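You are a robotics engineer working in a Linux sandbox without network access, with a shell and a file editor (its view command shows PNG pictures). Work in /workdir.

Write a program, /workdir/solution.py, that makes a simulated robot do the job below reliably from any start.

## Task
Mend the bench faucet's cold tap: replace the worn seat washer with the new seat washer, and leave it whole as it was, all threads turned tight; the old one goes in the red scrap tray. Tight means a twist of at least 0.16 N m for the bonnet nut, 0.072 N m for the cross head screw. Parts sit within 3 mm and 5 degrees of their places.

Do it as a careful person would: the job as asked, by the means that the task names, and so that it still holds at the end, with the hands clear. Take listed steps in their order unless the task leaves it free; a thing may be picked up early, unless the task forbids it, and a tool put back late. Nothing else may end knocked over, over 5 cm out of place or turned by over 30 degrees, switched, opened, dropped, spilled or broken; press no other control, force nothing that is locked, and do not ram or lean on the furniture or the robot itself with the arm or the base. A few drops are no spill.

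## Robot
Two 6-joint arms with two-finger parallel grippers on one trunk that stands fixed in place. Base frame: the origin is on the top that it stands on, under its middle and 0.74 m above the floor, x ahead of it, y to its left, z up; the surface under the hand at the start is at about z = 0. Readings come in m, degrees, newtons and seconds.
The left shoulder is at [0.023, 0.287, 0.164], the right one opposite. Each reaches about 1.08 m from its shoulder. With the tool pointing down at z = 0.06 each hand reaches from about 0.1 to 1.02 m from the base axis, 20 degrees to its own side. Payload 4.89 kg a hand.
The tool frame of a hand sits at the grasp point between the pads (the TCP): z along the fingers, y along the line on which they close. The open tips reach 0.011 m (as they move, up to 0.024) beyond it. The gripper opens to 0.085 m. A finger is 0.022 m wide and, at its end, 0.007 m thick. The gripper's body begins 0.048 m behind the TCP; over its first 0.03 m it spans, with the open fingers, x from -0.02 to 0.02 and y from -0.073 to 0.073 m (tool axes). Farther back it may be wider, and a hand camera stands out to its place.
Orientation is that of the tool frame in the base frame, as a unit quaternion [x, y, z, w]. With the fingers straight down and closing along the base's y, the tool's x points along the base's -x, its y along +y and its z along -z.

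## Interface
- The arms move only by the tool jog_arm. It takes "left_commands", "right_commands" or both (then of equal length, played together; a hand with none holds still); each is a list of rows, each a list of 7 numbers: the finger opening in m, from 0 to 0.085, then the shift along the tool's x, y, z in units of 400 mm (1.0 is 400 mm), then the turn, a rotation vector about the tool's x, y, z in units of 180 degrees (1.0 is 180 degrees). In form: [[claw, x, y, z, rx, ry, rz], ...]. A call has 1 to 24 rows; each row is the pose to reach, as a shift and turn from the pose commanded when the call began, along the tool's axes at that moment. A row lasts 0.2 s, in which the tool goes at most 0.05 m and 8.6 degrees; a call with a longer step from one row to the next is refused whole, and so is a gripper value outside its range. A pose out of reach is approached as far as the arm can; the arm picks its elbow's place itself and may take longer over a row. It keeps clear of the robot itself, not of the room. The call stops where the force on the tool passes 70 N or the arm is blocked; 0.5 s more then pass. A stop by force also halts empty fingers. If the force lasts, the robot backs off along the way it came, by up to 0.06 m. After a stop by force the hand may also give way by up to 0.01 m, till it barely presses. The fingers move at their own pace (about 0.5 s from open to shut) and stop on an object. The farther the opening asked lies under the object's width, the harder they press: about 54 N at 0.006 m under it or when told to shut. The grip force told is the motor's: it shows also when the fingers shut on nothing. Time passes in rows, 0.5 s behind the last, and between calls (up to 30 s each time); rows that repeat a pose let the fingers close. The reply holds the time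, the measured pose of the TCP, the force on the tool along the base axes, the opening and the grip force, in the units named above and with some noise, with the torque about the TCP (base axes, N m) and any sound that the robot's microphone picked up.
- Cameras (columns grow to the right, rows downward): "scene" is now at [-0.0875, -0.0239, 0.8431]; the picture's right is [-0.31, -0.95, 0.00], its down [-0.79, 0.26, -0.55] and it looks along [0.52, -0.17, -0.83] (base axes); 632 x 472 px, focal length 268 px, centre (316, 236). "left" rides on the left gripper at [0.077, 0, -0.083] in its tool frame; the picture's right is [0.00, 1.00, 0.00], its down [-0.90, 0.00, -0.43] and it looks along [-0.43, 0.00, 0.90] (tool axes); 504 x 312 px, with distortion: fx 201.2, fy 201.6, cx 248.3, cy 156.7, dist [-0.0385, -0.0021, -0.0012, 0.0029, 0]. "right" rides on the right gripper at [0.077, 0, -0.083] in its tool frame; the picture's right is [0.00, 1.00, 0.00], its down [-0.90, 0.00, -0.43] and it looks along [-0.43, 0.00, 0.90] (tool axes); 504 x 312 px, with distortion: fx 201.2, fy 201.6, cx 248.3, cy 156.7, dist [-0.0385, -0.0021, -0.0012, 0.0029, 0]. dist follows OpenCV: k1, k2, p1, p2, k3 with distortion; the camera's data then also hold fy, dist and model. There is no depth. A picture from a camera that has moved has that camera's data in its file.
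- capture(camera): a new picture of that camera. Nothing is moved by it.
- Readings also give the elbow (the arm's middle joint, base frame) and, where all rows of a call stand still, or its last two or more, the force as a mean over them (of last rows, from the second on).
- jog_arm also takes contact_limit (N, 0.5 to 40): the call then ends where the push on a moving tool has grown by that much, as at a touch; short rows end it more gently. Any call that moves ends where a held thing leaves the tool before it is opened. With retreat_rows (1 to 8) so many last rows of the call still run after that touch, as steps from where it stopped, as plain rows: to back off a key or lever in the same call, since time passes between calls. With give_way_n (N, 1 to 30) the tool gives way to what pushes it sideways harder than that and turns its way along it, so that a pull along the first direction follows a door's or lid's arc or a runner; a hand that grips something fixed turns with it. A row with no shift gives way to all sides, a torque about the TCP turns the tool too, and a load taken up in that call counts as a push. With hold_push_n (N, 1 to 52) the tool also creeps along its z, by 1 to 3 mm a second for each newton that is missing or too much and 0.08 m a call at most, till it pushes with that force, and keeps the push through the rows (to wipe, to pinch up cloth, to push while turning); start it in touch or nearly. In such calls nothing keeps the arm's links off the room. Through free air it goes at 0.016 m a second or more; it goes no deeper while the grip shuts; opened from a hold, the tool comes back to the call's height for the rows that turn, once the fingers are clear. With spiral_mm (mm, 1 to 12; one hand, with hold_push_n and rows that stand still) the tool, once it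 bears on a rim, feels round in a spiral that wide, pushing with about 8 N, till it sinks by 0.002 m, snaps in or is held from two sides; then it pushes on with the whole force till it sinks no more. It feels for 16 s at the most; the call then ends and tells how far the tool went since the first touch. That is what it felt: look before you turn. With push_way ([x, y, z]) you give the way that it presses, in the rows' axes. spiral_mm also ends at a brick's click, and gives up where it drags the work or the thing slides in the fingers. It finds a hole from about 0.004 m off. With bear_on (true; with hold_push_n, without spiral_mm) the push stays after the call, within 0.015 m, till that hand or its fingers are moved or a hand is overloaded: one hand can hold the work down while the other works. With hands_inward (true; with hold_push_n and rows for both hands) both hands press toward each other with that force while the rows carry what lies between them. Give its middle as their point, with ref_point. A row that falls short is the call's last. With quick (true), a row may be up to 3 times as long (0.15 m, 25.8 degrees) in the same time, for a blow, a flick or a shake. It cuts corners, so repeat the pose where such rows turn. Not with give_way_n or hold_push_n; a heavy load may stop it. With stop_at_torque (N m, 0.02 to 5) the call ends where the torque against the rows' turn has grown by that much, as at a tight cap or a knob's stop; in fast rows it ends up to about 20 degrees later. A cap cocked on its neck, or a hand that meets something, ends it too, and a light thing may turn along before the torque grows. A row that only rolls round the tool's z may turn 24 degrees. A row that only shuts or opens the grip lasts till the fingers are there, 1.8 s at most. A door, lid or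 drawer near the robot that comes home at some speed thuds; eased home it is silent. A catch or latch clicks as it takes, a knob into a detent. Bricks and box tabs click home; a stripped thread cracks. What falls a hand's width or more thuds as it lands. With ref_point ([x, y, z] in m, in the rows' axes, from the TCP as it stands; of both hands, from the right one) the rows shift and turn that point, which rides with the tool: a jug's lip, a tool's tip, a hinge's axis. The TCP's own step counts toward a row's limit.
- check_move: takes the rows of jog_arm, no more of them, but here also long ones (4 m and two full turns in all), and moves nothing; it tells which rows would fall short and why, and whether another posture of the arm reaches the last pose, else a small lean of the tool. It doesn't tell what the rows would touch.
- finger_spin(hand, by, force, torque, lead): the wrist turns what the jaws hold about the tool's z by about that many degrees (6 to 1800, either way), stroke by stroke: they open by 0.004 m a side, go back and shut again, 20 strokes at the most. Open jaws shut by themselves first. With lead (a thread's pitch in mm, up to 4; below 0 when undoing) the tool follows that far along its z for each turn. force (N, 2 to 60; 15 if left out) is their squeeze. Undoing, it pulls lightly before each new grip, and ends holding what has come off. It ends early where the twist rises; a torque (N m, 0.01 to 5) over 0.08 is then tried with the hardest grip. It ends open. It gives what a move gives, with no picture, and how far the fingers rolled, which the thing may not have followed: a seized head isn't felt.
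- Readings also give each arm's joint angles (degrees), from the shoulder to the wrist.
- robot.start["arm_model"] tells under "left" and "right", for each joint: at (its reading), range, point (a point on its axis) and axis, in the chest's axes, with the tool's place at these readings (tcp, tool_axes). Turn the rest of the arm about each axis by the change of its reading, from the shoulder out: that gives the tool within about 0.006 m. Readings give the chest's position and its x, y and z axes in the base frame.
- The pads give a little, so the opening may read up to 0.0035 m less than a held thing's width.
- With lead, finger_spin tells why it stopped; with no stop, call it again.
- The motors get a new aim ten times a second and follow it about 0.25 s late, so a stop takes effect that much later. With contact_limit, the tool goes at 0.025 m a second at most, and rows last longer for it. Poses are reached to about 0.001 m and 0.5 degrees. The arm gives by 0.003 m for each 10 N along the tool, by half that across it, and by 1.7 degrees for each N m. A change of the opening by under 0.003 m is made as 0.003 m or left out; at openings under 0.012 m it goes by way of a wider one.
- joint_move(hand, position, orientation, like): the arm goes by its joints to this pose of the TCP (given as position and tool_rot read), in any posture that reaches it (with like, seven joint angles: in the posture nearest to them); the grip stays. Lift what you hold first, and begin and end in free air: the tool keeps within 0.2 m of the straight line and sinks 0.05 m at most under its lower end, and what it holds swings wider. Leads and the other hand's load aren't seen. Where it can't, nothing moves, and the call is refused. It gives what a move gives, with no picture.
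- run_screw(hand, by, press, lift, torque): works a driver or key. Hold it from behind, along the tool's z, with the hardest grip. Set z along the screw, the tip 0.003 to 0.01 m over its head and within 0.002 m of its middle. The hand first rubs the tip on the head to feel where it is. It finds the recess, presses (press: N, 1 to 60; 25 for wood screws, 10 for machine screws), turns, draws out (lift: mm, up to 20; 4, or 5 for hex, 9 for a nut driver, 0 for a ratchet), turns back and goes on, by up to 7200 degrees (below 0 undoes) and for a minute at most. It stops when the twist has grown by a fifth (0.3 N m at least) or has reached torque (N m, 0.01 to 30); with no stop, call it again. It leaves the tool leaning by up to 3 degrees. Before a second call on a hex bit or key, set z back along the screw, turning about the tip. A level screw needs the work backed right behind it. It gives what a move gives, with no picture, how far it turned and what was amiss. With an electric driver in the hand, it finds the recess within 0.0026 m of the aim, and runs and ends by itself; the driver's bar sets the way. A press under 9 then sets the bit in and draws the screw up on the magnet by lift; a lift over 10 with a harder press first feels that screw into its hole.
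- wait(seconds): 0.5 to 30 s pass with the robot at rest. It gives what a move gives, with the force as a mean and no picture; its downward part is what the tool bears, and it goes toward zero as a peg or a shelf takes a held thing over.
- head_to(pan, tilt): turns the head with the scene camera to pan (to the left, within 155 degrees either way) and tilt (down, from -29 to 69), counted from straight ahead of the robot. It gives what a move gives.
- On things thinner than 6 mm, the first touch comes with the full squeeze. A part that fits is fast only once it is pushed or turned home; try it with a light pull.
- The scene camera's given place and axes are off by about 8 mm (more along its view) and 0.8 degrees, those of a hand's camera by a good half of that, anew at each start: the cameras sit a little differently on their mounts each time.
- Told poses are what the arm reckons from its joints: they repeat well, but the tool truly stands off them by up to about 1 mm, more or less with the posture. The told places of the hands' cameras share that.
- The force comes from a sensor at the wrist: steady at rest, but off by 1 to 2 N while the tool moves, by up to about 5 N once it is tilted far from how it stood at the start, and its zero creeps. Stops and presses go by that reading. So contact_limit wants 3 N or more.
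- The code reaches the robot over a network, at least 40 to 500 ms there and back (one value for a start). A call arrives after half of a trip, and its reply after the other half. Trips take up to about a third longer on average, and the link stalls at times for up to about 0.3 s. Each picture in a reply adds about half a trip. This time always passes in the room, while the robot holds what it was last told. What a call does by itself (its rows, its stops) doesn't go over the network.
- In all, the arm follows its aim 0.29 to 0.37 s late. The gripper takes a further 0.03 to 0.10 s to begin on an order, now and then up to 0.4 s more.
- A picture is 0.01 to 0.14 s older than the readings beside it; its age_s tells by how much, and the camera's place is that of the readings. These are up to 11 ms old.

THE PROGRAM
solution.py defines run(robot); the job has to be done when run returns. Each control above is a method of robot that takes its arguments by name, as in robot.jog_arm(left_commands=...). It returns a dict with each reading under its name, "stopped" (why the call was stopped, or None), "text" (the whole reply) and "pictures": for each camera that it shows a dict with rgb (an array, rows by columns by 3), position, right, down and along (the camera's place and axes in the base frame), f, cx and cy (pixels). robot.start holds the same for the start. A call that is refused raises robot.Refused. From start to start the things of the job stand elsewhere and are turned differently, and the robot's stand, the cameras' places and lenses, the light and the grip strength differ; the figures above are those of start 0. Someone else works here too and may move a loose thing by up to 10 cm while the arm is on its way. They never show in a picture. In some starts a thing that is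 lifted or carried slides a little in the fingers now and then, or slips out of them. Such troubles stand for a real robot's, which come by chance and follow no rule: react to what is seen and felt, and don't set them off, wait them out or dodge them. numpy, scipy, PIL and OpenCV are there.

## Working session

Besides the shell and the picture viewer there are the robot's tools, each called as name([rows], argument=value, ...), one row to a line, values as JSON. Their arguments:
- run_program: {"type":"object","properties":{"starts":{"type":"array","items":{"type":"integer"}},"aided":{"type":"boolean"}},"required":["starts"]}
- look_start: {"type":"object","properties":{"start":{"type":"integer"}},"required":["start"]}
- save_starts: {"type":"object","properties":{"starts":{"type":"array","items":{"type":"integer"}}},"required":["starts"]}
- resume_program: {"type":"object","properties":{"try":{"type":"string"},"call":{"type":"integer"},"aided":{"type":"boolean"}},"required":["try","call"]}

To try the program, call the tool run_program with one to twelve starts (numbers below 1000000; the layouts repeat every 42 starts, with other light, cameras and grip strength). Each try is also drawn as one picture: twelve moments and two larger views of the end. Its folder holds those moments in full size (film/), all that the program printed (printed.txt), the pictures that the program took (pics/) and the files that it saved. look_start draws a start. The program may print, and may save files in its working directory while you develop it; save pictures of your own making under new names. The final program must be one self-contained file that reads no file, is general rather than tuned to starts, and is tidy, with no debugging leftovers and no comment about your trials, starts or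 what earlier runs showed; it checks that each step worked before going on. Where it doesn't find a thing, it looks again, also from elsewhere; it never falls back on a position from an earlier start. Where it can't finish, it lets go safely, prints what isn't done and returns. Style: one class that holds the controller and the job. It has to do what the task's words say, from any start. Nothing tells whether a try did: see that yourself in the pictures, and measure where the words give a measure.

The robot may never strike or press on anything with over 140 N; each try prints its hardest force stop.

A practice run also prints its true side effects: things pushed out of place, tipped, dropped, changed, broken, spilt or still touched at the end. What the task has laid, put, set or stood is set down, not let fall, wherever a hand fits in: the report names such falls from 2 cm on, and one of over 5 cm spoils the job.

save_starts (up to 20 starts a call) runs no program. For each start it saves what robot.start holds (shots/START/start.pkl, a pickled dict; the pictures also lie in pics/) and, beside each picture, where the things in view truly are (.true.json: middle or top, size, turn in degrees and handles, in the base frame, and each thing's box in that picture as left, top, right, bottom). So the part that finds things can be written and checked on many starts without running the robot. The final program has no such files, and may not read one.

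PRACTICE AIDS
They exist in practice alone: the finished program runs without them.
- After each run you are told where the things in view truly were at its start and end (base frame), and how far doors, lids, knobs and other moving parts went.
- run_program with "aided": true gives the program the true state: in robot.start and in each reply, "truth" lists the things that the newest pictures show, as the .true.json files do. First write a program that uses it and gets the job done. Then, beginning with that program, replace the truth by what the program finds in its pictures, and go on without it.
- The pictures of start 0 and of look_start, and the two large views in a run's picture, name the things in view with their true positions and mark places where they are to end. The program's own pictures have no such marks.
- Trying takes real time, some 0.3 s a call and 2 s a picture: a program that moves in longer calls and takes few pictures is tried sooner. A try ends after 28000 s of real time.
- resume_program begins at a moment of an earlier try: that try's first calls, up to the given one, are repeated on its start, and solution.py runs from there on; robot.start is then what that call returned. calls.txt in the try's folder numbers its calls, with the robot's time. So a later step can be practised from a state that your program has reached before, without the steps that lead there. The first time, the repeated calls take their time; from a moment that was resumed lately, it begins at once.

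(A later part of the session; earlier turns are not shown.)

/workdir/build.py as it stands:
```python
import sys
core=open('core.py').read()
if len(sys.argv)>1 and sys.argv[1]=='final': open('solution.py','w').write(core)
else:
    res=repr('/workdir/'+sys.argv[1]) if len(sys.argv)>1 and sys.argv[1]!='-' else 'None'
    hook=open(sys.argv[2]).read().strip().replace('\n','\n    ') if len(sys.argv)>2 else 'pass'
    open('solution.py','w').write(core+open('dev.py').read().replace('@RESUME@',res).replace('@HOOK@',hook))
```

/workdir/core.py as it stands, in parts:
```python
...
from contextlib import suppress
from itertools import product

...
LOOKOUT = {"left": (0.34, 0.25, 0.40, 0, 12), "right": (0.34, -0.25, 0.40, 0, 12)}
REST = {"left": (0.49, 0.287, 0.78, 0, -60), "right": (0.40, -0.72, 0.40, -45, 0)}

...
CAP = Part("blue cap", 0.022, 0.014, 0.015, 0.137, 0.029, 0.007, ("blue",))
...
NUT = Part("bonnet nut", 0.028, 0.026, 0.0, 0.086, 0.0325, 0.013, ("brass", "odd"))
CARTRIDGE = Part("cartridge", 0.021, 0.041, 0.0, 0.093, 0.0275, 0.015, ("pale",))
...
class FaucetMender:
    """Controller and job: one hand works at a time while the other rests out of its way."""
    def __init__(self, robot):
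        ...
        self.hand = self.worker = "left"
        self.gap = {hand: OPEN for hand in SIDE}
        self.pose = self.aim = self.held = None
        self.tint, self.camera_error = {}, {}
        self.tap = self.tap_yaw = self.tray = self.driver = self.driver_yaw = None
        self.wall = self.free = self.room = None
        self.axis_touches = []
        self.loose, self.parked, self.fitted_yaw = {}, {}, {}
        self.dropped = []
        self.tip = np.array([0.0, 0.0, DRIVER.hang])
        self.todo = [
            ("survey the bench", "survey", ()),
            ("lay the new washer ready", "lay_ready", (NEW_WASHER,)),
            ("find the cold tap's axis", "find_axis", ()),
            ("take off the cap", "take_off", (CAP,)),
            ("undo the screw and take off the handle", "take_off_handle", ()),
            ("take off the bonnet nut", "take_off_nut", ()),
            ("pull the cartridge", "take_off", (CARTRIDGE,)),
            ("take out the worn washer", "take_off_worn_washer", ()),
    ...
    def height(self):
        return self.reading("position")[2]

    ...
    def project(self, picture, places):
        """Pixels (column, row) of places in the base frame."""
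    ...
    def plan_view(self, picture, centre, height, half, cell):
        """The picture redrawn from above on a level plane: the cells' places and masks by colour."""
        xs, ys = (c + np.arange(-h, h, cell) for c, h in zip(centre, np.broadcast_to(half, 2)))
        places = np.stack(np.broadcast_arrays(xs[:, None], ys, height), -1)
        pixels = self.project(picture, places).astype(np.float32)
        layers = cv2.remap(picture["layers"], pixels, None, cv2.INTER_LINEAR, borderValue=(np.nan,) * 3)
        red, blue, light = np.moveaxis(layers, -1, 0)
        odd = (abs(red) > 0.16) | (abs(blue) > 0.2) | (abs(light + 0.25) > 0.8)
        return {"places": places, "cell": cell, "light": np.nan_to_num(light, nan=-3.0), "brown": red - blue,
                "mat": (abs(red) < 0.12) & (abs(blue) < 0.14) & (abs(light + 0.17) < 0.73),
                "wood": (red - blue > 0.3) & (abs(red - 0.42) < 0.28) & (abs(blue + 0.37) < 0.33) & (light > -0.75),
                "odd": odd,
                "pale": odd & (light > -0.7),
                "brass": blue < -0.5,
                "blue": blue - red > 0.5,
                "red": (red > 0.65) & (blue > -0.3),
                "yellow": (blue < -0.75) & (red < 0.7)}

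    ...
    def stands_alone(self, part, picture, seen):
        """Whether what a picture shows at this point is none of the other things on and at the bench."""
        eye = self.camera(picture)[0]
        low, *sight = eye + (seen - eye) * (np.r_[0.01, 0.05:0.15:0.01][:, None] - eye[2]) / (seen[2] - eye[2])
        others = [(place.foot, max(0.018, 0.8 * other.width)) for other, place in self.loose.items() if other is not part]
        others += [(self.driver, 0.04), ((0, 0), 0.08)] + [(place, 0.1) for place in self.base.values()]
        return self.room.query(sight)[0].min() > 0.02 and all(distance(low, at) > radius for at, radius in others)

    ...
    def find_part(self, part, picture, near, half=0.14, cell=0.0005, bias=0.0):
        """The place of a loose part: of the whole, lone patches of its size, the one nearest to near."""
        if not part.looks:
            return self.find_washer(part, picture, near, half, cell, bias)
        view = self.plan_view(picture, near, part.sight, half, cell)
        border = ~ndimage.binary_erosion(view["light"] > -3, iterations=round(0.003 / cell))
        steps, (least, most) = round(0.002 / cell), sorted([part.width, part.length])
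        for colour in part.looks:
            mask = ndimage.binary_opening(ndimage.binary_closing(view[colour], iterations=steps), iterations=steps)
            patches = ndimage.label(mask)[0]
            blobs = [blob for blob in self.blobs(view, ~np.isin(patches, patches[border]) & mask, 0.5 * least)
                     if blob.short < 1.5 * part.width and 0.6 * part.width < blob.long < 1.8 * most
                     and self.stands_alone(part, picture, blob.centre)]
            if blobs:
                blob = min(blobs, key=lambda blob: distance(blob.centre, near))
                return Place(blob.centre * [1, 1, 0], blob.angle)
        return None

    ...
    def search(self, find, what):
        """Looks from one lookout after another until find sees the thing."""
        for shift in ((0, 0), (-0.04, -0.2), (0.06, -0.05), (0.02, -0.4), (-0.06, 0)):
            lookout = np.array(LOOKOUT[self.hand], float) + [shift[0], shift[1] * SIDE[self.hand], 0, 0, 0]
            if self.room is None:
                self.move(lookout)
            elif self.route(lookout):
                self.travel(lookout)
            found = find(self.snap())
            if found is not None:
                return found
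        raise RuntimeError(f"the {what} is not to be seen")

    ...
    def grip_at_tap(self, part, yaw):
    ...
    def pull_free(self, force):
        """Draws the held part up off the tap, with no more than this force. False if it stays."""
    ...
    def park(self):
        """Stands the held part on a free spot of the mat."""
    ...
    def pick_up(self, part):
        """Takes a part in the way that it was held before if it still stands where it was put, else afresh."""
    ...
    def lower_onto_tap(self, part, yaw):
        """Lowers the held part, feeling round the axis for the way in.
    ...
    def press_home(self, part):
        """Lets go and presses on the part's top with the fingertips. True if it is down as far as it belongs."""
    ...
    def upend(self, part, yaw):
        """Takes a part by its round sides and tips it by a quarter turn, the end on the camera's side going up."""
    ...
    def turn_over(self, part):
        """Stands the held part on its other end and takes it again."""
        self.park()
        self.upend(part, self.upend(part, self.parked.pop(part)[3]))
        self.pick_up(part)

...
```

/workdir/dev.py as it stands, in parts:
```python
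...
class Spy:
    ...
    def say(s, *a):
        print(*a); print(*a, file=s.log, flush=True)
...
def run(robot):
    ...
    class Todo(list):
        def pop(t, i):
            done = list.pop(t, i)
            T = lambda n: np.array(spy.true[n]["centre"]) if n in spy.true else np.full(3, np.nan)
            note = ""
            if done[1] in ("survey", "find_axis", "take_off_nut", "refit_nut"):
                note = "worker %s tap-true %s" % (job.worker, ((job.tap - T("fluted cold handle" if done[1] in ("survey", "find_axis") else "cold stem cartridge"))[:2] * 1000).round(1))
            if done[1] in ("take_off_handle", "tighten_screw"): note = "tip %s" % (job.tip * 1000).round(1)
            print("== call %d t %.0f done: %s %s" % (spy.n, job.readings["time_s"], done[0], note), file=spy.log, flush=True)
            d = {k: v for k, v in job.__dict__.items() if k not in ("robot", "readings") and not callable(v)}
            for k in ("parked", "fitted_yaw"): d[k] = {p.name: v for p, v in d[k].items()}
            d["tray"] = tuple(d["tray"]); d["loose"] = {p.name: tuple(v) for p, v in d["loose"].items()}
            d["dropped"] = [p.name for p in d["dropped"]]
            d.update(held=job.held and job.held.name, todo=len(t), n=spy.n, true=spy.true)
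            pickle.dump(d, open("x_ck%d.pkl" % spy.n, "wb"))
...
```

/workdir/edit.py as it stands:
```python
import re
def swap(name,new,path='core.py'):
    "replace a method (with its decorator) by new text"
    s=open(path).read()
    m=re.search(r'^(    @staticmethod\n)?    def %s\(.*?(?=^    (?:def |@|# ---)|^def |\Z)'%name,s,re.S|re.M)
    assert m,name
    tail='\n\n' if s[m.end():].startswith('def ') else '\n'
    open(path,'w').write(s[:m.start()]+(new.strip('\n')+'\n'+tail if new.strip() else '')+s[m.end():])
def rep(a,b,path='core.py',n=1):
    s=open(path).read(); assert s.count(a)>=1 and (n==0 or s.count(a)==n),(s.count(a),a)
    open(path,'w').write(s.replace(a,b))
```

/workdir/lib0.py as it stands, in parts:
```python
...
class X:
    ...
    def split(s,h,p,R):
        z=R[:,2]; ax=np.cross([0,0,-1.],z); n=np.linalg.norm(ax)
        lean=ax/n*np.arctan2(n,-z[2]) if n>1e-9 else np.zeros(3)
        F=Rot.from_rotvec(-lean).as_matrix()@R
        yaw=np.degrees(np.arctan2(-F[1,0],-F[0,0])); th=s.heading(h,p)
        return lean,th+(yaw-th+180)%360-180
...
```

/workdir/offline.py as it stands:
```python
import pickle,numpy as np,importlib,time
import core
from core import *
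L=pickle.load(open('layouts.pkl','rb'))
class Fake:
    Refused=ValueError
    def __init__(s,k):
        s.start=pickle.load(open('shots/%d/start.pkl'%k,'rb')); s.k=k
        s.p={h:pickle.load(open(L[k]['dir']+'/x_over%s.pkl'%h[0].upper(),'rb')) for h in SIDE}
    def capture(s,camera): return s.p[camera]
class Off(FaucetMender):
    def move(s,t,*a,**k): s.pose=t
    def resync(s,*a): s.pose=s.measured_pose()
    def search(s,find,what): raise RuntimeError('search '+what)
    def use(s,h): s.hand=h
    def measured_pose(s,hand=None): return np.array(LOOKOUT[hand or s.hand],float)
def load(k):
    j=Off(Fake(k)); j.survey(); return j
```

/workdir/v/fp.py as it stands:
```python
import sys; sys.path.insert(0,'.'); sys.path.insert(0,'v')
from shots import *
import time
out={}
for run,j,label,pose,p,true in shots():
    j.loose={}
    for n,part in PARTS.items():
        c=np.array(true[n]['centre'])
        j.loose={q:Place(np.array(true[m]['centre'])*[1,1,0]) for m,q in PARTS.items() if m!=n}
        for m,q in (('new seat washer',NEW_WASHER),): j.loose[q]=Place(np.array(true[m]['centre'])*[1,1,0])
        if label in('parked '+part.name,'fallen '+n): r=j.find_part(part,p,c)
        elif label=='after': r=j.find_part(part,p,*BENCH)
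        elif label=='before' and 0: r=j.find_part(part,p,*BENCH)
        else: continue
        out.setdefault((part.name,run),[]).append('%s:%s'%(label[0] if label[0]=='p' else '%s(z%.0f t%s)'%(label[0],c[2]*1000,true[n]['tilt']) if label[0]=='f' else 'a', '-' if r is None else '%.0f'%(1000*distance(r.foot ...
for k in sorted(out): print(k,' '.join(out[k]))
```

View /workdir/v/a.png

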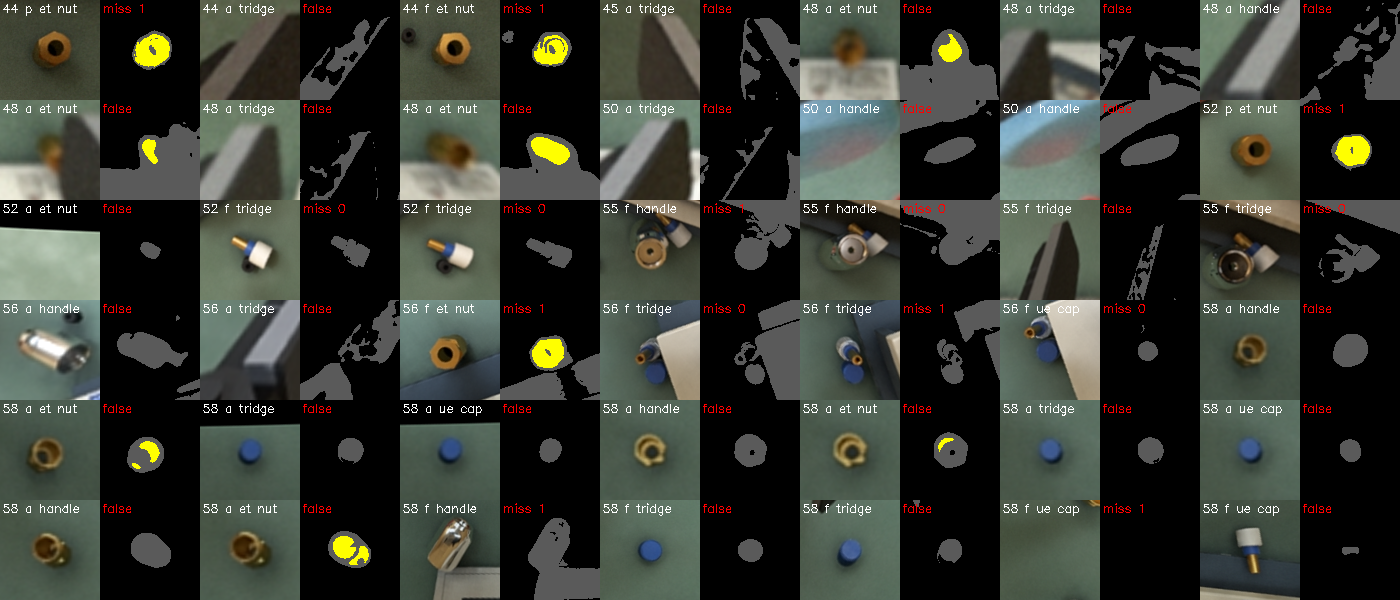

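```bash
cd /workdir && python - <<'E'
from edit import *
rep('''from itertools import product''','''from itertools import cycle, islice, product''')
rep('''                "odd": odd,
''','''                "shown": ~np.isnan(light),
                "odd": odd,
''')
rep('''binary_erosion(view["light"] > -3, ''','''binary_erosion(view["shown"], ''')
rep('''"""Whether what a picture shows at this point is none of the other things on and at the bench."""
''','''"""Whether what a picture shows at this point is neither an open finger nor one of the other things."""
        column, row = self.project(picture, seen) - [picture["cx"], picture["cy"]]
        if row > 0.2 * picture["f"] and abs(column) > 0.35 * picture["f"]:
            return False
''')
rep('''        others = [(place.foot, max(0.018, 0.8 * other.width)) for other, place in self.loose.items() if other is not part]
''','''        others = [(place.foot, other.width * (1.3 if other.looks == part.looks else 0.8))
                  for other, place in self.loose.items() if other is not part]
''')
rep('''        for shift in ((0, 0), (-0.04, -0.2), (0.06, -0.05), (0.02, -0.4), (-0.06, 0)):
''','''        for shift in islice(self.lookout_shifts, len(LOOKOUT_SHIFTS)):
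''')
rep('''REST = {''','''LOOKOUT_SHIFTS = [(-0.04, -0.2), (0, 0), (0.06, -0.05), (0.02, -0.4), (-0.06, 0), (0.12, -0.25)]  # ahead, outward
REST = {''')
rep('''        self.dropped = []
''','''        self.dropped = []
        self.lookout_shifts = cycle(LOOKOUT_SHIFTS)
''')
rep('''if k not in ("robot", "readings") and''','''if k not in ("robot", "readings", "lookout_shifts") and''','dev.py')
E
python v/fp.py | grep -v "handle\|blue"; python - <<'E'
import sys; sys.path.insert(0,'/workdir')
import os; os.chdir('/workdir')
from offline import *
from replay import job,pic
# washer finding on the survey pictures of all recent runs
import glob,re
seen=set()
for run in sorted(glob.glob('runs/0[34]*_start*'))[::-1]:
    k=int(run.split('start')[1]); 
    cks=sorted(glob.glob('%s/x_ck*.pkl'%run),key=lambda f:int(re.findall(r'ck(\d+)',f)[0]))
    fs=[f for f in sorted(glob.glob('%s/pics/00[345]_*t.png'%run))]
    if k%42 in seen or not cks or len(fs)<2 or 'right' not in fs[0]: continue
    seen.add(k%42); print(k%42,run,end='; ')
print(sorted(set(range(42))-seen))
E
echo 'job.todo[:] = FaucetMender(spy).todo[6:]' > hook6.py; python build.py runs/043_start54/x_ck261.pkl hook6.py
```

```text
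('bonnet nut', '44') p:2 a:4 a:4 a:4 f(z13 t0):3/-19 f(z13 t0):1/-19
('bonnet nut', '45') p:2 a:1 a:- a:-
('bonnet nut', '48') p:3 a:260 a:- a:257 f(z198 t0):- f(z198 t0):-
('bonnet nut', '50') p:4 a:- a:3 a:5 f(z14 t90):3/-0 f(z14 t90):4/-3
('bonnet nut', '52') p:2 a:- a:423 a:- f(z104 t0):- f(z104 t0):-
('bonnet nut', '55') p:2 a:4 a:4 a:5 f(z14 t90):2/-5 f(z14 t90):2/-2
('bonnet nut', '56') p:2 a:- a:0 a:1 f(z13 t0):3/34 f(z13 t0):3/-31
('bonnet nut', '58') p:1 a:215 a:208 a:208 f(z197 t0):- f(z197 t0):-
('cartridge', '44') p:3 a:- a:- a:- f(z83 t0):- f(z83 t0):-
('cartridge', '45') p:3 a:2 a:1 a:- f(z9 t103):3/-2 f(z9 t103):6/-0
('cartridge', '48') p:5 a:1852 a:- a:-
('cartridge', '50') p:3 a:3 a:315 a:9 f(z21 t0):6/32 f(z21 t0):6/32
('cartridge', '52') p:5 a:2 a:3 a:4 f(z9 t103):1/-13 f(z9 t103):2/-3
('cartridge', '55') p:3 a:- a:- a:- f(z21 t103):- f(z21 t103):-
('cartridge', '56') p:3 a:- a:- a:- f(z21 t0):- f(z21 t0):-
('cartridge', '58') p:1 a:54 a:55 a:- f(z21 t0):57/-39 f(z21 t0):54/-21
16 runs/043_start58; 14 runs/043_start56; 13 runs/043_start55; 12 runs/043_start54; 10 runs/043_start52; 9 runs/043_start51; 8 runs/043_start50; 6 runs/043_start48; 3 runs/043_start45; 2 runs/043_start44; 35 runs/043_start35; 15 runs/043_start15; 7 runs/041_start7; 5 runs/041_start47; 1 runs/041_start43; 32 runs/041_start32; 30 runs/041_start30; 29 runs/041_start29; 27 runs/041_start27; 21 runs/041_start21; 11 runs/041_start11; 0 runs/041_start0; 4 runs/034_start4; 24 runs/034_start24; 20 runs/034_start20; [17, 18, 19, 22, 23, 25, 26, 28, 31, 33, 34, 36, 37, 38, 39, 40, 41]
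```

resume_program(try="043_start54", call=261, aided=true)

```text
start 54: the program ran to its end; ended at 1068 s after 327 calls; force stops 0; side effects: none; picture: runs/044_start54/film.png
truly, at the start (base frame, m): bench faucet middle [0.26, 0.065, 0.077], turned -61.0 degrees; new seat washer middle [0.263, 0.387, 0.015], turned 147.0 degrees; fluted cold handle middle [0.31, 0.034, 0.116], turned -61.0 degrees; blue button cap middle [0.31, 0.034, 0.144], turned -61.0 degrees; scrap top [0.298, -0.24, 0.004], turned -69.0 degrees; short cross screwdriver middle [0.396, 0.371, 0.086], turned -85.0 degrees; faucet leaflet middle [0.623, 0.051, 0.133], turned -91.0 degrees; red scrap tray middle [0.298, -0.24, 0.011], turned -69.0 degrees
truly, at the end (base frame, m): bench faucet middle [0.26, 0.064, 0.077], turned -61.0 degrees; fluted cold handle middle [0.31, 0.034, 0.116], turned -57.0 degrees; blue button cap middle [0.31, 0.034, 0.144], turned -61.0 degrees; bonnet nut middle [0.31, 0.034, 0.099], turned 21.0 degrees; worn seat washer middle [0.299, -0.238, 0.01], turned -78.0 degrees; scrap top [0.298, -0.24, 0.004], turned -69.0 degrees; short cross screwdriver middle [0.394, 0.372, 0.086], turned -85.0 degrees; faucet parts board middle [0.333, 0.386, 0.03], turned -85.0 degrees; red shop towel middle [0.323, -0.524, 0.018], its own corners [[0.279, -0.515, 0.001], [0.243, -0.582, 0.015], [0.361, -0.673, 0.003], [0.341, -0.397, 0.001]], 33% lying open
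The cold tap has its new washer and is whole again.
```

```bash
cd /workdir && sed -n 1,150p runs/044_start54/x_log.txt | cut -c1-165
```

```text
263  491.9 l   219.9   -99.3  209.1   88.5   0.0 F   0.8  -0.2  -0.9 Tz  0.00 g 43.2  0N move<travel<hover_over_tap<grip_at_tap<take_off<do_step  
264  496.6 l   310.5    33.3  208.9  -61.6   0.2 F   0.3  -0.8  -0.5 Tz  0.02 g 43.2  0N move<travel<hover_over_tap<grip_at_tap<take_off<do_step  
265  498.7 l   310.4    33.3  208.9  -61.6   0.2 F   0.4  -0.8  -0.8 Tz  0.02 g 36.0  0N set_fingers<open_for<grip_at_tap<take_off<do_step  
266  499.8 l   309.6    34.0  182.8  -61.6   0.2 F   0.5  -0.2  -0.3 Tz  0.03 g 36.0  0N move<settle<grip_at_tap<take_off<do_step  
267  503.9 l   309.8    33.9  120.2  -61.6   0.2 F  -0.5  -0.1   0.1 Tz  0.01 g 36.0  0N feel<grip_at_tap<take_off<do_step  
268  504.9 l   309.8    33.9  120.2  -61.6   0.2 F  -0.5   0.0   0.1 Tz  0.01 g 36.0  0N move<settle<grip_at_tap<take_off<do_step  
269  506.6 l   310.2    34.2  120.4  -61.6  -0.2 F   2.6  -0.2   0.8 Tz  0.01 g 20.4 40N set_fingers<close_on<grip_at_tap<take_off<do_step  
270  508.1 l   310.2    34.2  120.4  -61.6  -0.2 F   1.2  -1.5  -6.1 Tz  0.00 g 20.4 40N pull<take_off<do_step  
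271  509.4 l   310.2    34.2  120.4  -61.6  -0.2 F   0.9  -1.3  -9.5 Tz  0.01 g 20.4 40N pull<take_off<do_step  
272  510.7 l   310.2    34.2  120.4  -61.6  -0.2 F   0.8  -1.3 -13.0 Tz  0.01 g 20.4 40N pull<take_off<do_step  
273  512.0 l   310.2    34.2  120.4  -61.6  -0.2 F   1.1  -1.7 -16.3 Tz  0.01 g 20.4 40N pull<take_off<do_step  
274  513.3 l   310.2    34.2  120.4  -61.6  -0.2 F   1.2  -1.6 -19.5 Tz  0.01 g 20.4 40N pull<take_off<do_step  
275  514.6 l   310.7    33.9  128.3  -61.6  -0.2 F  -0.3  -0.5  -0.9 Tz  0.00 g 20.4 40N pull<take_off<do_step pop 
   ~pull cartridge held at 20
276  517.7 l   310.4    33.9  138.7  -61.6  -0.2 F   0.6  -0.7  -0.9 Tz  0.00 g 20.4 40N pull_free<pull<take_off<do_step  
277  520.8 l   310.0    34.0  182.1  -61.6  -0.2 F   1.2  -0.5   0.3 Tz -0.01 g 20.4 40N feel<pull_free<pull<take_off<do_step  
280  522.0 l   309.9    34.0  212.3  -61.6  -0.2 F   0.2  -0.3  -1.1 Tz  0.00 g 20.4 40N move<travel<set_down<park<take_off<do_step  
281  524.0 l   310.4  -130.5  212.4  -61.6  -0.1 F   0.0  -0.5  -0.4 Tz  0.00 g 20.4 40N move<travel<set_down<park<take_off<do_step  
282  525.7 l   310.0  -129.7   52.0  -61.6  -0.1 F   0.4  -0.8   0.1 Tz  0.00 g 20.4 40N move<travel<set_down<park<take_off<do_step  
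283  529.5 l   309.9  -129.9   27.4  -61.6  -0.1 F   0.5  -0.4   0.4 Tz  0.02 g 20.4 40N feel<set_down<park<take_off<do_step  STOP
284  531.1 l   309.9  -129.9   27.3  -61.6  -0.1 F   0.4  -0.5  -0.2 Tz  0.01 g 36.4  0N set_fingers<open_for<set_down<park<take_off<do_step  
285  532.8 l   310.1  -130.0   77.8  -61.6  -0.1 F   0.9  -0.6  -0.8 Tz -0.01 g 36.4  0N move<set_down<park<take_off<do_step  
== call 285 t 533 done: pull the cartridge 
287  534.6 l   310.0  -130.5  209.5  -61.6   0.1 F   0.0  -1.1  -0.8 Tz -0.03 g 36.4  0N move<travel<hover_over_tap<grip_at_tap<take_off_worn_washer<  
288  536.5 l   309.6    33.5  210.1  -61.6   0.1 F  -0.1  -0.8  -0.1 Tz  0.00 g 36.4  0N move<travel<hover_over_tap<grip_at_tap<take_off_worn_washer<  
289  538.2 l   309.6    33.4  210.0  -61.6   0.1 F   0.0  -0.8   0.1 Tz  0.01 g 29.5  0N set_fingers<open_for<grip_at_tap<take_off_worn_washer<do_ste  
290  539.3 l   309.9    33.4  182.7  -61.6   0.1 F   0.8  -0.3   0.1 Tz  0.01 g 29.5  0N move<settle<grip_at_tap<take_off_worn_washer<do_step  
291  540.4 l   309.9    33.4  182.8  -61.6   0.1 F   0.6  -0.1  -0.3 Tz  0.02 g 29.5  0N move<settle<grip_at_tap<take_off_worn_washer<do_step  
292  541.5 l   309.6    34.5  182.7  -61.6   0.1 F   0.3  -0.5   0.1 Tz  0.02 g 29.5  0N move<settle<grip_at_tap<take_off_worn_washer<do_step  
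293  545.8 l   310.1    34.0  117.1  -61.6  -0.3 F  -0.3  -0.6   0.1 Tz  0.01 g 29.5  0N feel<grip_at_tap<take_off_worn_washer<do_step  
294  546.9 l   310.1    34.0  117.1  -61.6  -0.3 F  -0.1  -0.5  -0.2 Tz  0.01 g 29.5  0N move<settle<grip_at_tap<take_off_worn_washer<do_step  
295  548.0 l   310.1    34.0  117.1  -61.6  -0.3 F  -0.2  -0.6  -0.2 Tz  0.01 g 29.5  0N move<settle<grip_at_tap<take_off_worn_washer<do_step  
296  549.0 l   310.1    34.0  117.1  -61.6  -0.3 F  -0.1  -0.7  -0.1 Tz  0.00 g 29.5  0N move<settle<grip_at_tap<take_off_worn_washer<do_step  
297  550.1 l   310.1    33.8  118.2  -61.6   0.2 F  -0.1  -0.7  -0.4 Tz  0.01 g 29.5  0N move<settle<grip_at_tap<take_off_worn_washer<do_step  
298  551.8 l   310.1    33.8  118.1  -61.6   0.1 F  -0.4  -0.9  -0.1 Tz  0.01 g 12.0 22N set_fingers<close_on<grip_at_tap<take_off_worn_washer<do_ste  
299  553.3 l   309.8    33.8  120.2  -61.6   0.1 F  -0.1  -0.6  -0.5 Tz -0.01 g 12.0 23N pull<take_off_worn_washer<do_step  
   ~pull worn washer held at 0
300  556.4 l   309.5    34.0  130.8  -61.6   0.1 F   0.0  -0.3  -0.1 Tz  0.00 g 12.0 22N pull_free<pull<take_off_worn_washer<do_step  
301  560.1 l   309.8    33.9  183.1  -61.6   0.1 F  -0.7  -0.5  -0.3 Tz -0.02 g 12.0 22N feel<pull_free<pull<take_off_worn_washer<do_step  
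== call 301 t 560 done: take out the worn washer 
303  561.3 l   310.0    34.0  212.6  -61.6   0.1 F   0.1  -0.7  -0.5 Tz  0.00 g 12.0 22N move<travel<scrap_worn_washer<do_step  
304  563.6 l   293.7  -231.4  212.9  -79.1  -0.1 F   0.4   0.5   0.0 Tz -0.02 g 12.0 22N move<travel<scrap_worn_washer<do_step  
305  564.7 l   293.7  -231.5  212.8  -79.1  -0.1 F   0.5   0.3  -0.1 Tz -0.01 g 12.0 22N move<travel<scrap_worn_washer<do_step  
306 capture snap<scrap_worn_washer<do_step
307  566.5 l   298.9  -238.8   57.3  -79.1   0.2 F   0.3  -0.6  -0.2 Tz  0.02 g 12.0 22N move<travel<set_down<scrap_worn_washer<do_step  
   ~held 307 worn seat washer [ 0.7  0.2 22.3] tilt 1 
308  570.2 l   299.1  -238.4   32.2  -79.1   0.2 F   0.1  -0.8   0.7 Tz -0.01 g 12.0 22N feel<set_down<scrap_worn_washer<do_step  STOP
309  571.9 l   299.1  -238.4   32.1  -79.1   0.2 F   0.2  -0.8   0.1 Tz  0.00 g 29.3  0N set_fingers<open_for<set_down<scrap_worn_washer<do_step  
310  573.6 l   299.1  -238.5   82.3  -79.1   0.2 F   0.2  -0.2  -0.3 Tz -0.01 g 29.3  0N move<set_down<scrap_worn_washer<do_step  
== call 310 t 574 done: put the worn washer in the scrap tray 
312  575.3 l   299.7  -237.9  209.0  -79.1   0.2 F  -0.2  -0.4  -1.0 Tz -0.02 g 85.2  0N move<travel<pick_up<refit<do_step  
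313  578.2 l   424.5   114.8  208.2 -150.0  -0.4 F   0.5  -0.6  -0.5 Tz -0.02 g 85.2  0N move<travel<pick_up<refit<do_step  
314  579.9 l   424.9   114.2   87.3 -150.5  -0.0 F   0.1  -0.9   0.2 Tz  0.01 g 85.2  0N move<travel<pick_up<refit<do_step  
315 capture snap<pick_up<refit<do_step
   ~find_part new washer [0.4296 0.1177 0.    ] angle 0 n=0 err 6.7 true [0.424, 0.114, 0.006] tilt 0 yaw 118.0
316  582.0 l   424.8   114.2   87.3 -150.5  -0.0 F   0.3  -0.9   0.1 Tz  0.00 g 29.3  0N set_fingers<open_for<pick_up<refit<do_step  
317  583.1 l   424.6   114.1   77.2 -150.5  -0.0 F   0.5  -0.5   0.2 Tz  0.01 g 29.3  0N move<settle<pick_up<refit<do_step  
318  586.6 l   424.8   113.8   28.0 -149.9   0.0 F   0.4  -0.3   0.3 Tz  0.04 g 29.3  0N feel<pick_up<refit<do_step  
319  587.7 l   424.8   113.8   28.0 -149.9   0.0 F   0.3  -0.3   0.0 Tz  0.04 g 29.3  0N move<settle<pick_up<refit<do_step  
320  590.0 l   424.8   113.8   27.9 -149.9   0.0 F   0.4  -0.4   0.1 Tz  0.03 g 12.0 19N set_fingers<close_on<pick_up<refit<do_step  
321  591.5 l   424.8   114.8   57.6 -149.9   0.0 F  -0.4  -0.5  -0.5 Tz  0.00 g 12.0 19N move<rise<pick_up<refit<do_step  
   ~held 321 new seat washer [ 0.3 -0.1 22.6] tilt 0 
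323  593.3 l   424.2   113.9  212.5 -149.9  -0.1 F   0.1  -1.0  -0.9 Tz -0.02 g 12.0 20N move<travel<hover_over_tap<lower_onto_tap<refit<do_step  
324  596.6 l   309.6    34.4  213.2  -61.5  -0.0 F   0.9  -0.4  -0.2 Tz  0.01 g 12.0 19N move<travel<hover_over_tap<lower_onto_tap<refit<do_step  
325  598.1 l   309.7    34.1  129.3  -61.5   0.1 F   0.4  -0.6   0.3 Tz  0.02 g 12.0 19N move<settle<touch_down<lower_onto_tap<refit<do_step  
326  599.9 l   310.2    34.2  117.8  -61.5   0.1 F  -0.2  -0.7   0.6 Tz  0.01 g 12.0 19N feel<touch_down<lower_onto_tap<refit<do_step  STOP
327  601.2 l   310.2    34.2  117.8  -61.5   0.0 F  -2.5   1.0  12.2 Tz -0.02 g 12.0 19N bear<lower_onto_tap<refit<do_step  
328  602.5 l   310.2    34.2  117.8  -61.5   0.1 F  -0.9   0.2   3.1 Tz  0.01 g 12.0 20N bear<lower_onto_tap<refit<do_step  
329  604.1 l   310.3    34.1  116.7  -61.5   0.1 F   0.0  -0.8   0.4 Tz  0.00 g 29.3  0N set_fingers<open_for<press_home<g<refit<do_step  
330  605.4 l   309.9    34.4  138.7  -61.5   0.1 F   0.2  -1.0   0.0 Tz  0.01 g 29.3  0N move<press_home<g<refit<do_step  
331  607.1 l   309.9    34.4  138.7  -61.5   0.1 F   0.4  -1.0  -0.1 Tz  0.01 g  0.0 29N set_fingers<press_home<g<refit<do_step  
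332  608.2 l   309.9    34.4  138.7  -61.5   0.1 F   0.2  -1.0  -0.2 Tz  0.01 g  0.0 30N move<settle<touch_down<press_home<g<refit<do_step  
333  610.1 l   309.6    33.8  125.1  -61.5   0.1 F  -0.3  -0.6   2.1 Tz  0.01 g  0.0 30N feel<touch_down<press_home<g<refit<do_step  STOP
334  612.0 l   309.7    34.0  123.6  -61.5  -0.1 F  -5.2   4.1  23.4 Tz  0.01 g  0.0 30N press_home<g<refit<do_step  
335  613.5 l   309.6    34.0  124.4  -61.5   0.1 F  -1.2   0.4   7.0 Tz  0.01 g  0.0 30N bear<press_home<g<refit<do_step  
336  614.6 l   309.4    34.0  133.9  -61.5  -0.1 F   0.0  -0.6  -0.8 Tz -0.01 g  0.0 30N move<rise<press_home<g<refit<do_step  
   ~press_home new washer True -3.1
== call 336 t 615 done: fit the new washer 
338  615.9 l   309.6    33.6  209.2  -61.5  -0.1 F   0.3  -0.7  -0.3 Tz -0.02 g 84.8  0N move<travel<pick_up<refit<do_step  
339  617.8 l   309.4  -129.5  209.0  -61.5  -0.1 F   0.7  -0.2  -0.3 Tz -0.01 g 84.8  0N move<travel<pick_up<refit<do_step  
340  619.5 l   309.5  -130.2   86.8  -61.5  -0.1 F  -0.1  -0.7   0.3 Tz  0.01 g 84.8  0N move<travel<pick_up<refit<do_step  
341 capture snap<pick_up<refit<do_step
   ~find_part cartridge [ 0.3131 -0.1308  0.    ] angle 126 n=0 err 3.2 true [0.31, -0.13, 0.021] tilt 0 yaw -56.0
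342  621.5 l   309.5  -130.2   86.9  -61.5  -0.1 F   0.2  -0.6   0.4 Tz  0.00 g 36.0  0N set_fingers<open_for<pick_up<refit<do_step  
343  622.6 l   309.8  -130.2   77.5  -61.5  -0.1 F   0.1  -0.6   0.5 Tz  0.00 g 36.0  0N move<settle<pick_up<refit<do_step  
344  626.1 l   309.8  -129.3   27.9  -61.5  -0.1 F   0.0  -0.3   0.4 Tz  0.00 g 36.0  0N feel<pick_up<refit<do_step  
345  627.2 l   309.8  -129.3   28.0  -61.5  -0.1 F   0.1  -0.5   0.3 Tz  0.01 g 36.0  0N move<settle<pick_up<refit<do_step  
346  628.3 l   310.0  -130.4   27.0  -61.5  -0.1 F   0.7  -0.6   0.0 Tz  0.00 g 36.0  0N move<settle<pick_up<refit<do_step  
347  629.4 l   310.2  -130.3   28.0  -62.0   0.2 F   0.5  -0.7  -0.8 Tz  0.00 g 36.0  0N move<settle<pick_up<refit<do_step  
348  630.5 l   309.8  -129.5   27.0  -61.6  -0.1 F   0.1  -0.4  -0.1 Tz  0.01 g 36.0  0N move<settle<pick_up<refit<do_step  
349  632.2 l   309.8  -129.5   27.0  -61.6  -0.1 F   0.4   0.1  -0.3 Tz  0.00 g 20.4 40N set_fingers<close_on<pick_up<refit<do_step  
350  633.7 l   309.6  -129.8   57.5  -61.6  -0.1 F   0.2  -0.5  -0.6 Tz -0.01 g 20.4 40N move<rise<pick_up<refit<do_step  
   ~held 350 cold stem cartridge [-0.4  0.3  6.5] tilt 0 
352  635.4 l   309.8  -130.1  212.9  -61.6  -0.1 F   0.4  -0.7  -0.7 Tz -0.01 g 20.4 40N move<travel<hover_over_tap<lower_onto_tap<refit<do_step  
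353  637.3 l   310.0    33.8  212.3  -61.6   0.0 F   0.9  -0.5  -0.4 Tz  0.00 g 20.4 40N move<travel<hover_over_tap<lower_onto_tap<refit<do_step  
354  638.6 l   310.4    34.0  137.3  -61.6  -0.1 F   0.3  -0.9  -0.1 Tz  0.02 g 20.4 40N move<settle<touch_down<lower_onto_tap<refit<do_step  
355  640.6 l   310.1    34.2  121.2  -61.6   0.0 F   0.4  -0.4   1.0 Tz  0.03 g 20.4 40N feel<touch_down<lower_onto_tap<refit<do_step  STOP
356  642.3 l   310.1    34.2  121.2  -61.6  -0.1 F   0.7  -0.9   0.3 Tz  0.02 g 36.4  0N set_fingers<open_for<press_home<g<refit<do_step  
357  644.0 l   310.1    34.0  172.3  -61.6  -0.1 F   0.4  -0.4  -0.4 Tz -0.04 g 36.4  0N move<press_home<g<refit<do_step  
358  645.6 l   310.1    34.0  172.3  -61.6  -0.1 F   0.1  -0.6  -0.3 Tz -0.04 g  0.0 32N set_fingers<press_home<g<refit<do_step  
359  646.7 l   310.1    34.0  172.3  -61.6  -0.1 F   0.2  -0.6  -0.3 Tz -0.04 g  0.0 32N move<settle<touch_down<press_home<g<refit<do_step  
360  648.4 l   310.3    33.8  159.6  -61.6  -0.1 F   0.1  -0.3   1.7 Tz  0.02 g  0.0 30N feel<touch_down<press_home<g<refit<do_step  STOP
361  651.3 l   310.0    34.3  157.9  -61.6  -0.2 F  -9.0   7.3  46.0 Tz  0.00 g  0.0 30N press_home<g<refit<do_step snap 
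362  653.4 l   310.0    34.3  158.2  -61.6  -0.1 F  -1.0  -0.2   5.8 Tz -0.01 g  0.0 29N bear<press_home<g<refit<do_step  
363  654.5 l   309.9    34.4  168.8  -61.6   0.0 F   0.3  -0.1   0.2 Tz -0.02 g  0.0 32N move<rise<press_home<g<refit<do_step  
   ~press_home cartridge True -1.2
== call 363 t 654 done: fit the cartridge 
365  655.8 l   309.9    34.0  209.3  -61.6  -0.3 F   0.1  -0.6  -0.3 Tz  0.00 g 85.2  0N move<travel<pick_up<refit_nut<do_step  
366  660.5 l   219.7   -99.7  209.3   88.5   0.0 F   0.7  -0.7   0.2 Tz  0.00 g 85.2  0N move<travel<pick_up<refit_nut<do_step  
367  662.0 l   219.5   -99.6   92.2   88.4   0.0 F   1.0  -1.0   0.5 Tz  0.01 g 85.2  0N move<travel<pick_up<refit_nut<do_step  
368 capture snap<pick_up<refit_nut<do_step
   ~find_part bonnet nut [ 0.2214 -0.0951  0.    ] angle 90 n=0 err 5.1 true [0.22, -0.1, 0.013] tilt 0 yaw 59.0
369  664.0 l   219.5   -99.6   92.3   88.4   0.0 F   0.9  -1.0   0.4 Tz  0.00 g 42.8  0N set_fingers<open_for<pick_up<refit_nut<do_step  
370  665.1 l   219.4   -99.7   83.0   88.4   0.0 F   0.6  -0.4   0.3 Tz  0.01 g 42.8  0N move<settle<pick_up<refit_nut<do_step  
371  668.6 l   219.5  -100.3   32.9   88.4   0.0 F   0.5  -0.4   0.8 Tz  0.01 g 42.8  0N feel<pick_up<refit_nut<do_step  
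372  669.7 l   219.5  -100.3   33.0   88.4   0.0 F   0.8  -0.5   1.2 Tz  0.01 g 42.8  0N move<settle<pick_up<refit_nut<do_step  
373  670.8 l   219.5  -100.3   33.0   88.4   0.0 F   0.6  -0.3   0.9 Tz  0.01 g 42.8  0N move<settle<pick_up<refit_nut<do_step  
374  671.9 l   220.0   -99.5   31.8   88.9   0.0 F   1.2  -0.4   0.4 Tz  0.02 g 42.8  0N move<settle<pick_up<refit_nut<do_step  
375  673.0 l   220.0   -99.5   31.9   88.9   0.0 F   1.5  -0.3   0.3 Tz  0.02 g 42.8  0N move<settle<pick_up<refit_nut<do_step  
376  674.7 l   220.2   -99.3   32.8   88.8   0.0 F   0.8  -0.1   0.2 Tz -0.01 g 28.1 40N set_fingers<close_on<pick_up<refit_nut<do_step  
377  676.2 l   220.1   -99.3   62.6   88.8   0.0 F   0.9   0.1  -0.9 Tz -0.01 g 28.1 40N move<rise<pick_up<refit_nut<do_step  
   ~held 377 bonnet nut [ 0.7  0.1 19.6] tilt 0 
379  677.9 l   219.8   -99.8  217.8   88.8  -0.1 F   1.1  -0.1  -0.9 Tz -0.02 g 28.1 40N move<travel<hover_over_tap<lower_onto_tap<refit_nut<do_step  
380  679.8 l   310.5    33.7  216.8  112.8   0.0 F   0.3  -0.5  -0.6 Tz -0.02 g 28.1 40N move<travel<hover_over_tap<lower_onto_tap<refit_nut<do_step  
381  681.1 l   310.5    33.9  175.7  112.8   0.0 F   0.0   0.2  -0.7 Tz  0.01 g 28.1 39N move<settle<touch_down<lower_onto_tap<refit_nut<do_step  
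382  684.6 l   309.7    34.5  125.8  112.8  -0.1 F   0.0   2.3  -4.7 Tz  0.02 g 28.1 40N feel<touch_down<lower_onto_tap<refit_nut<do_step  STOP
   ~held 382 bonnet nut [ 0.6 -0.1 21.8] tilt 0 (SLID)
383  685.6 l   310.0    34.3  126.4  112.8   0.0 F   0.5   0.5  -0.3 Tz  0.00 g 28.1 40N refit_nut<do_step  
384  688.9 l   309.4    33.5  125.2 -127.1  -0.1 F   0.4   0.8  -3.4 Tz  0.00 g 28.1 40N roll<refit_nut<do_step  
385  690.1 l   309.4    33.5  125.2 -127.1  -0.1 F   1.5   3.5  -7.7 Tz -0.01 g 28.1 40N relax<refit_nut<do_step  
386  692.2 l   309.4    33.5  125.2 -127.1  -0.1 F   0.6   0.5  -0.1 Tz  0.00 g 43.2  0N set_fingers<open_for<regrip_nut<refit_nut<do_step  
387  695.5 l   309.4    33.0  127.3  112.4  -0.1 F   0.8   0.3   0.3 Tz  0.00 g 43.2  0N roll<turn_to<regrip_nut<refit_nut<do_step  
388  696.6 l   310.4    33.0  127.3  112.4  -0.1 F   0.3  -0.3  -0.4 Tz  0.01 g 43.2  0N move<settle<regrip_nut<refit_nut<do_step  
389  697.7 l   310.3    34.1  127.3  113.0   0.0 F  -0.5  -0.7  -0.2 Tz  0.00 g 43.2  0N move<settle<regrip_nut<refit_nut<do_step  
390  698.8 l   310.2    33.9  126.1  113.0   0.0 F   0.0  -0.4  -0.1 Tz -0.01 g 43.2  0N move<settle<regrip_nut<refit_nut<do_step  
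391  699.9 l   310.2    33.9  126.1  113.0   0.0 F   0.4  -0.6   0.0 Tz  0.00 g 43.2  0N move<settle<regrip_nut<refit_nut<do_step  
392  701.6 l   309.7    33.9  126.2  113.0   0.0 F   0.4   0.0   0.1 Tz -0.02 g 28.1 40N set_fingers<close_on<regrip_nut<refit_nut<do_step  
393  702.7 l   309.7    33.9  126.2  113.0   0.0 F  -0.2   0.1   2.7 Tz -0.01 g 28.1 40N refit_nut<do_step  
   ~held 393 bonnet nut [ 0.  -0.3 23.2] tilt 0 
394  706.0 l   309.7    33.9  125.2 -127.2   0.0 F  -0.5   0.7   4.3 Tz  0.02 g 28.1 40N roll<refit_nut<do_step  
395  707.1 l   309.7    33.9  125.2 -127.2   0.0 F   0.3  -0.2   1.3 Tz -0.01 g 28.1 41N relax<refit_nut<do_step  
396  708.8 l   309.7    33.9  125.1 -127.2   0.0 F   0.1   0.1   1.2 Tz  0.00 g 43.2  0N set_fingers<open_for<regrip_nut<refit_nut<do_step  
397  712.1 l   309.5    33.9  125.4  112.8  -0.0 F   0.3   0.2   0.0 Tz -0.01 g 43.2  0N roll<turn_to<regrip_nut<refit_nut<do_step  
398  713.2 l   309.5    33.9  125.4  112.7  -0.0 F   0.1  -0.1   0.0 Tz -0.01 g 43.2  0N move<settle<regrip_nut<refit_nut<do_step  
399  714.9 l   309.8    33.9  125.5  112.7   0.1 F   0.4  -0.2   0.2 Tz -0.01 g 28.1 39N set_fingers<close_on<regrip_nut<refit_nut<do_step  
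400  716.0 l   309.8    33.9  125.5  112.7   0.1 F  -0.5   0.1   2.9 Tz -0.02 g 28.1 40N refit_nut<do_step  
   ~held 400 bonnet nut [-0.  -0.3 23.5] tilt 0 
401  719.2 l   309.7    33.9  124.6 -127.7   0.0 F  -0.3   0.3   3.6 Tz  0.02 g 28.1 40N roll<refit_nut<do_step  
402  720.3 l   309.7    33.9  124.6 -127.7  -0.1 F   0.4  -0.4   0.7 Tz  0.00 g 28.1 40N relax<refit_nut<do_step  
403  722.0 l   309.7    33.9  124.6 -127.7  -0.1 F   0.3  -0.1   0.4 Tz  0.00 g 43.2  0N set_fingers<open_for<regrip_nut<refit_nut<do_step  
```

```bash
cd /workdir && head -3 runs/044_start54/calls.txt | cut -c1-150; tail -2 runs/044_start54/calls.txt | cut -c1-150; grep "== call" runs/044_start54/x_log.txt
cat > hook7.py <<'E'
def wrong(part):
    job.pick_up(part); job.turn_over(part)
    spy.say("turned", {n: (o["centre"], o.get("tilt")) for n, o in spy.true.items() if part.name.split()[-1] in n})
    yaw = job.fitted_yaw[part]
    try:
        job.lower_onto_tap(part, yaw); spy.say("went on", job.height() - part.hang - part.foot)
        if part is CAP:
            spy.say("home", job.press_home(part)); job.grip_at_tap(part, yaw); job.pull_free(55)
        else: job.pull_free(10)
    except Missed as e: spy.say("missed", e)
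    job.turn_over(part)
    spy.say("turned back", {n: (o["centre"], o.get("tilt")) for n, o in spy.true.items() if part.name.split()[-1] in n})
    job.park()
def lay():
    job.parked.pop(CARTRIDGE); job.upend(CARTRIDGE, job.pose[3])
job.wrong = wrong; job.lay = lay
todo = FaucetMender(spy).todo
job.todo[:] = [("lay", "lay", ()), todo[10], ("wrong nut", "wrong", (NUT,)), todo[11], todo[12], ("wrong cap", "wrong", (CAP,))]
E
python build.py runs/044_start54/x_ck336.pkl hook7.py
```

```text
1 1.7 s jog_arm
2 3.4 s jog_arm
3 3.4 s capture
587 1065.5 s jog_arm
588 1068.0 s jog_arm
== call 285 t 533 done: pull the cartridge 
== call 301 t 560 done: take out the worn washer 
== call 310 t 574 done: put the worn washer in the scrap tray 
== call 336 t 615 done: fit the new washer 
== call 363 t 654 done: fit the cartridge 
== call 427 t 761 done: fit and tighten the bonnet nut worker left tap-true [-0.3  0. ]
== call 451 t 798 done: fit the handle 
== call 559 t 1023 done: tighten the screw tip [  2.4  -0.5 113.1]
== call 585 t 1064 done: fit the cap 
== call 588 t 1068 done: clear the hand 
```

resume_program(try="044_start54", call=336, aided=true)

```text
start 54: the program ran to its end; ended at 1572 s after 610 calls; force stops 0; side effects: none; picture: runs/045_start54/film.png
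truly, at the start (base frame, m): bench faucet middle [0.26, 0.065, 0.077], turned -61.0 degrees; new seat washer middle [0.263, 0.387, 0.015], turned 147.0 degrees; fluted cold handle middle [0.31, 0.034, 0.116], turned -61.0 degrees; blue button cap middle [0.31, 0.034, 0.144], turned -61.0 degrees; scrap top [0.298, -0.24, 0.004], turned -69.0 degrees; short cross screwdriver middle [0.396, 0.371, 0.086], turned -85.0 degrees; faucet leaflet middle [0.623, 0.051, 0.133], turned -91.0 degrees; red scrap tray middle [0.298, -0.24, 0.011], turned -69.0 degrees
truly, at the end (base frame, m): bench faucet middle [0.26, 0.065, 0.077], turned -61.0 degrees; fluted cold handle middle [0.31, 0.035, 0.116], turned -61.0 degrees; blue button cap middle [0.42, 0.11, 0.007], turned -108.0 degrees; scrap top [0.298, -0.24, 0.004], turned -69.0 degrees; faucet leaflet middle [0.631, 0.05, 0.133], turned -90.0 degrees; short cross screwdriver middle [0.396, 0.372, 0.086], turned -85.0 degrees; faucet parts board middle [0.333, 0.385, 0.03], turned -85.0 degrees; red scrap tray middle [0.298, -0.24, 0.011], turned -69.0 degrees; red shop towel middle [0.323, -0.524, 0.018], its own corners [[0.279, -0.515, 0.001], [0.243, -0.582, 0.015], [0.361, -0.673, 0.003], [0.341, -0.397, 0.001]], 33% lying open
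turned {'bonnet nut': ([0.422, 0.113, 0.043], 180)}
missed the bonnet nut doesn't go into its place
turned back {'bonnet nut': ([0.422, 0.113, 0.043], 0)}
turned {'blue button cap': ([0.424, 0.104, 0.036], 180)}
went on 0.0058
home False
turned back {'blue button cap': ([0.422, 0.107, 0.037], 0)}
The cold tap has its new washer and is whole again.
```

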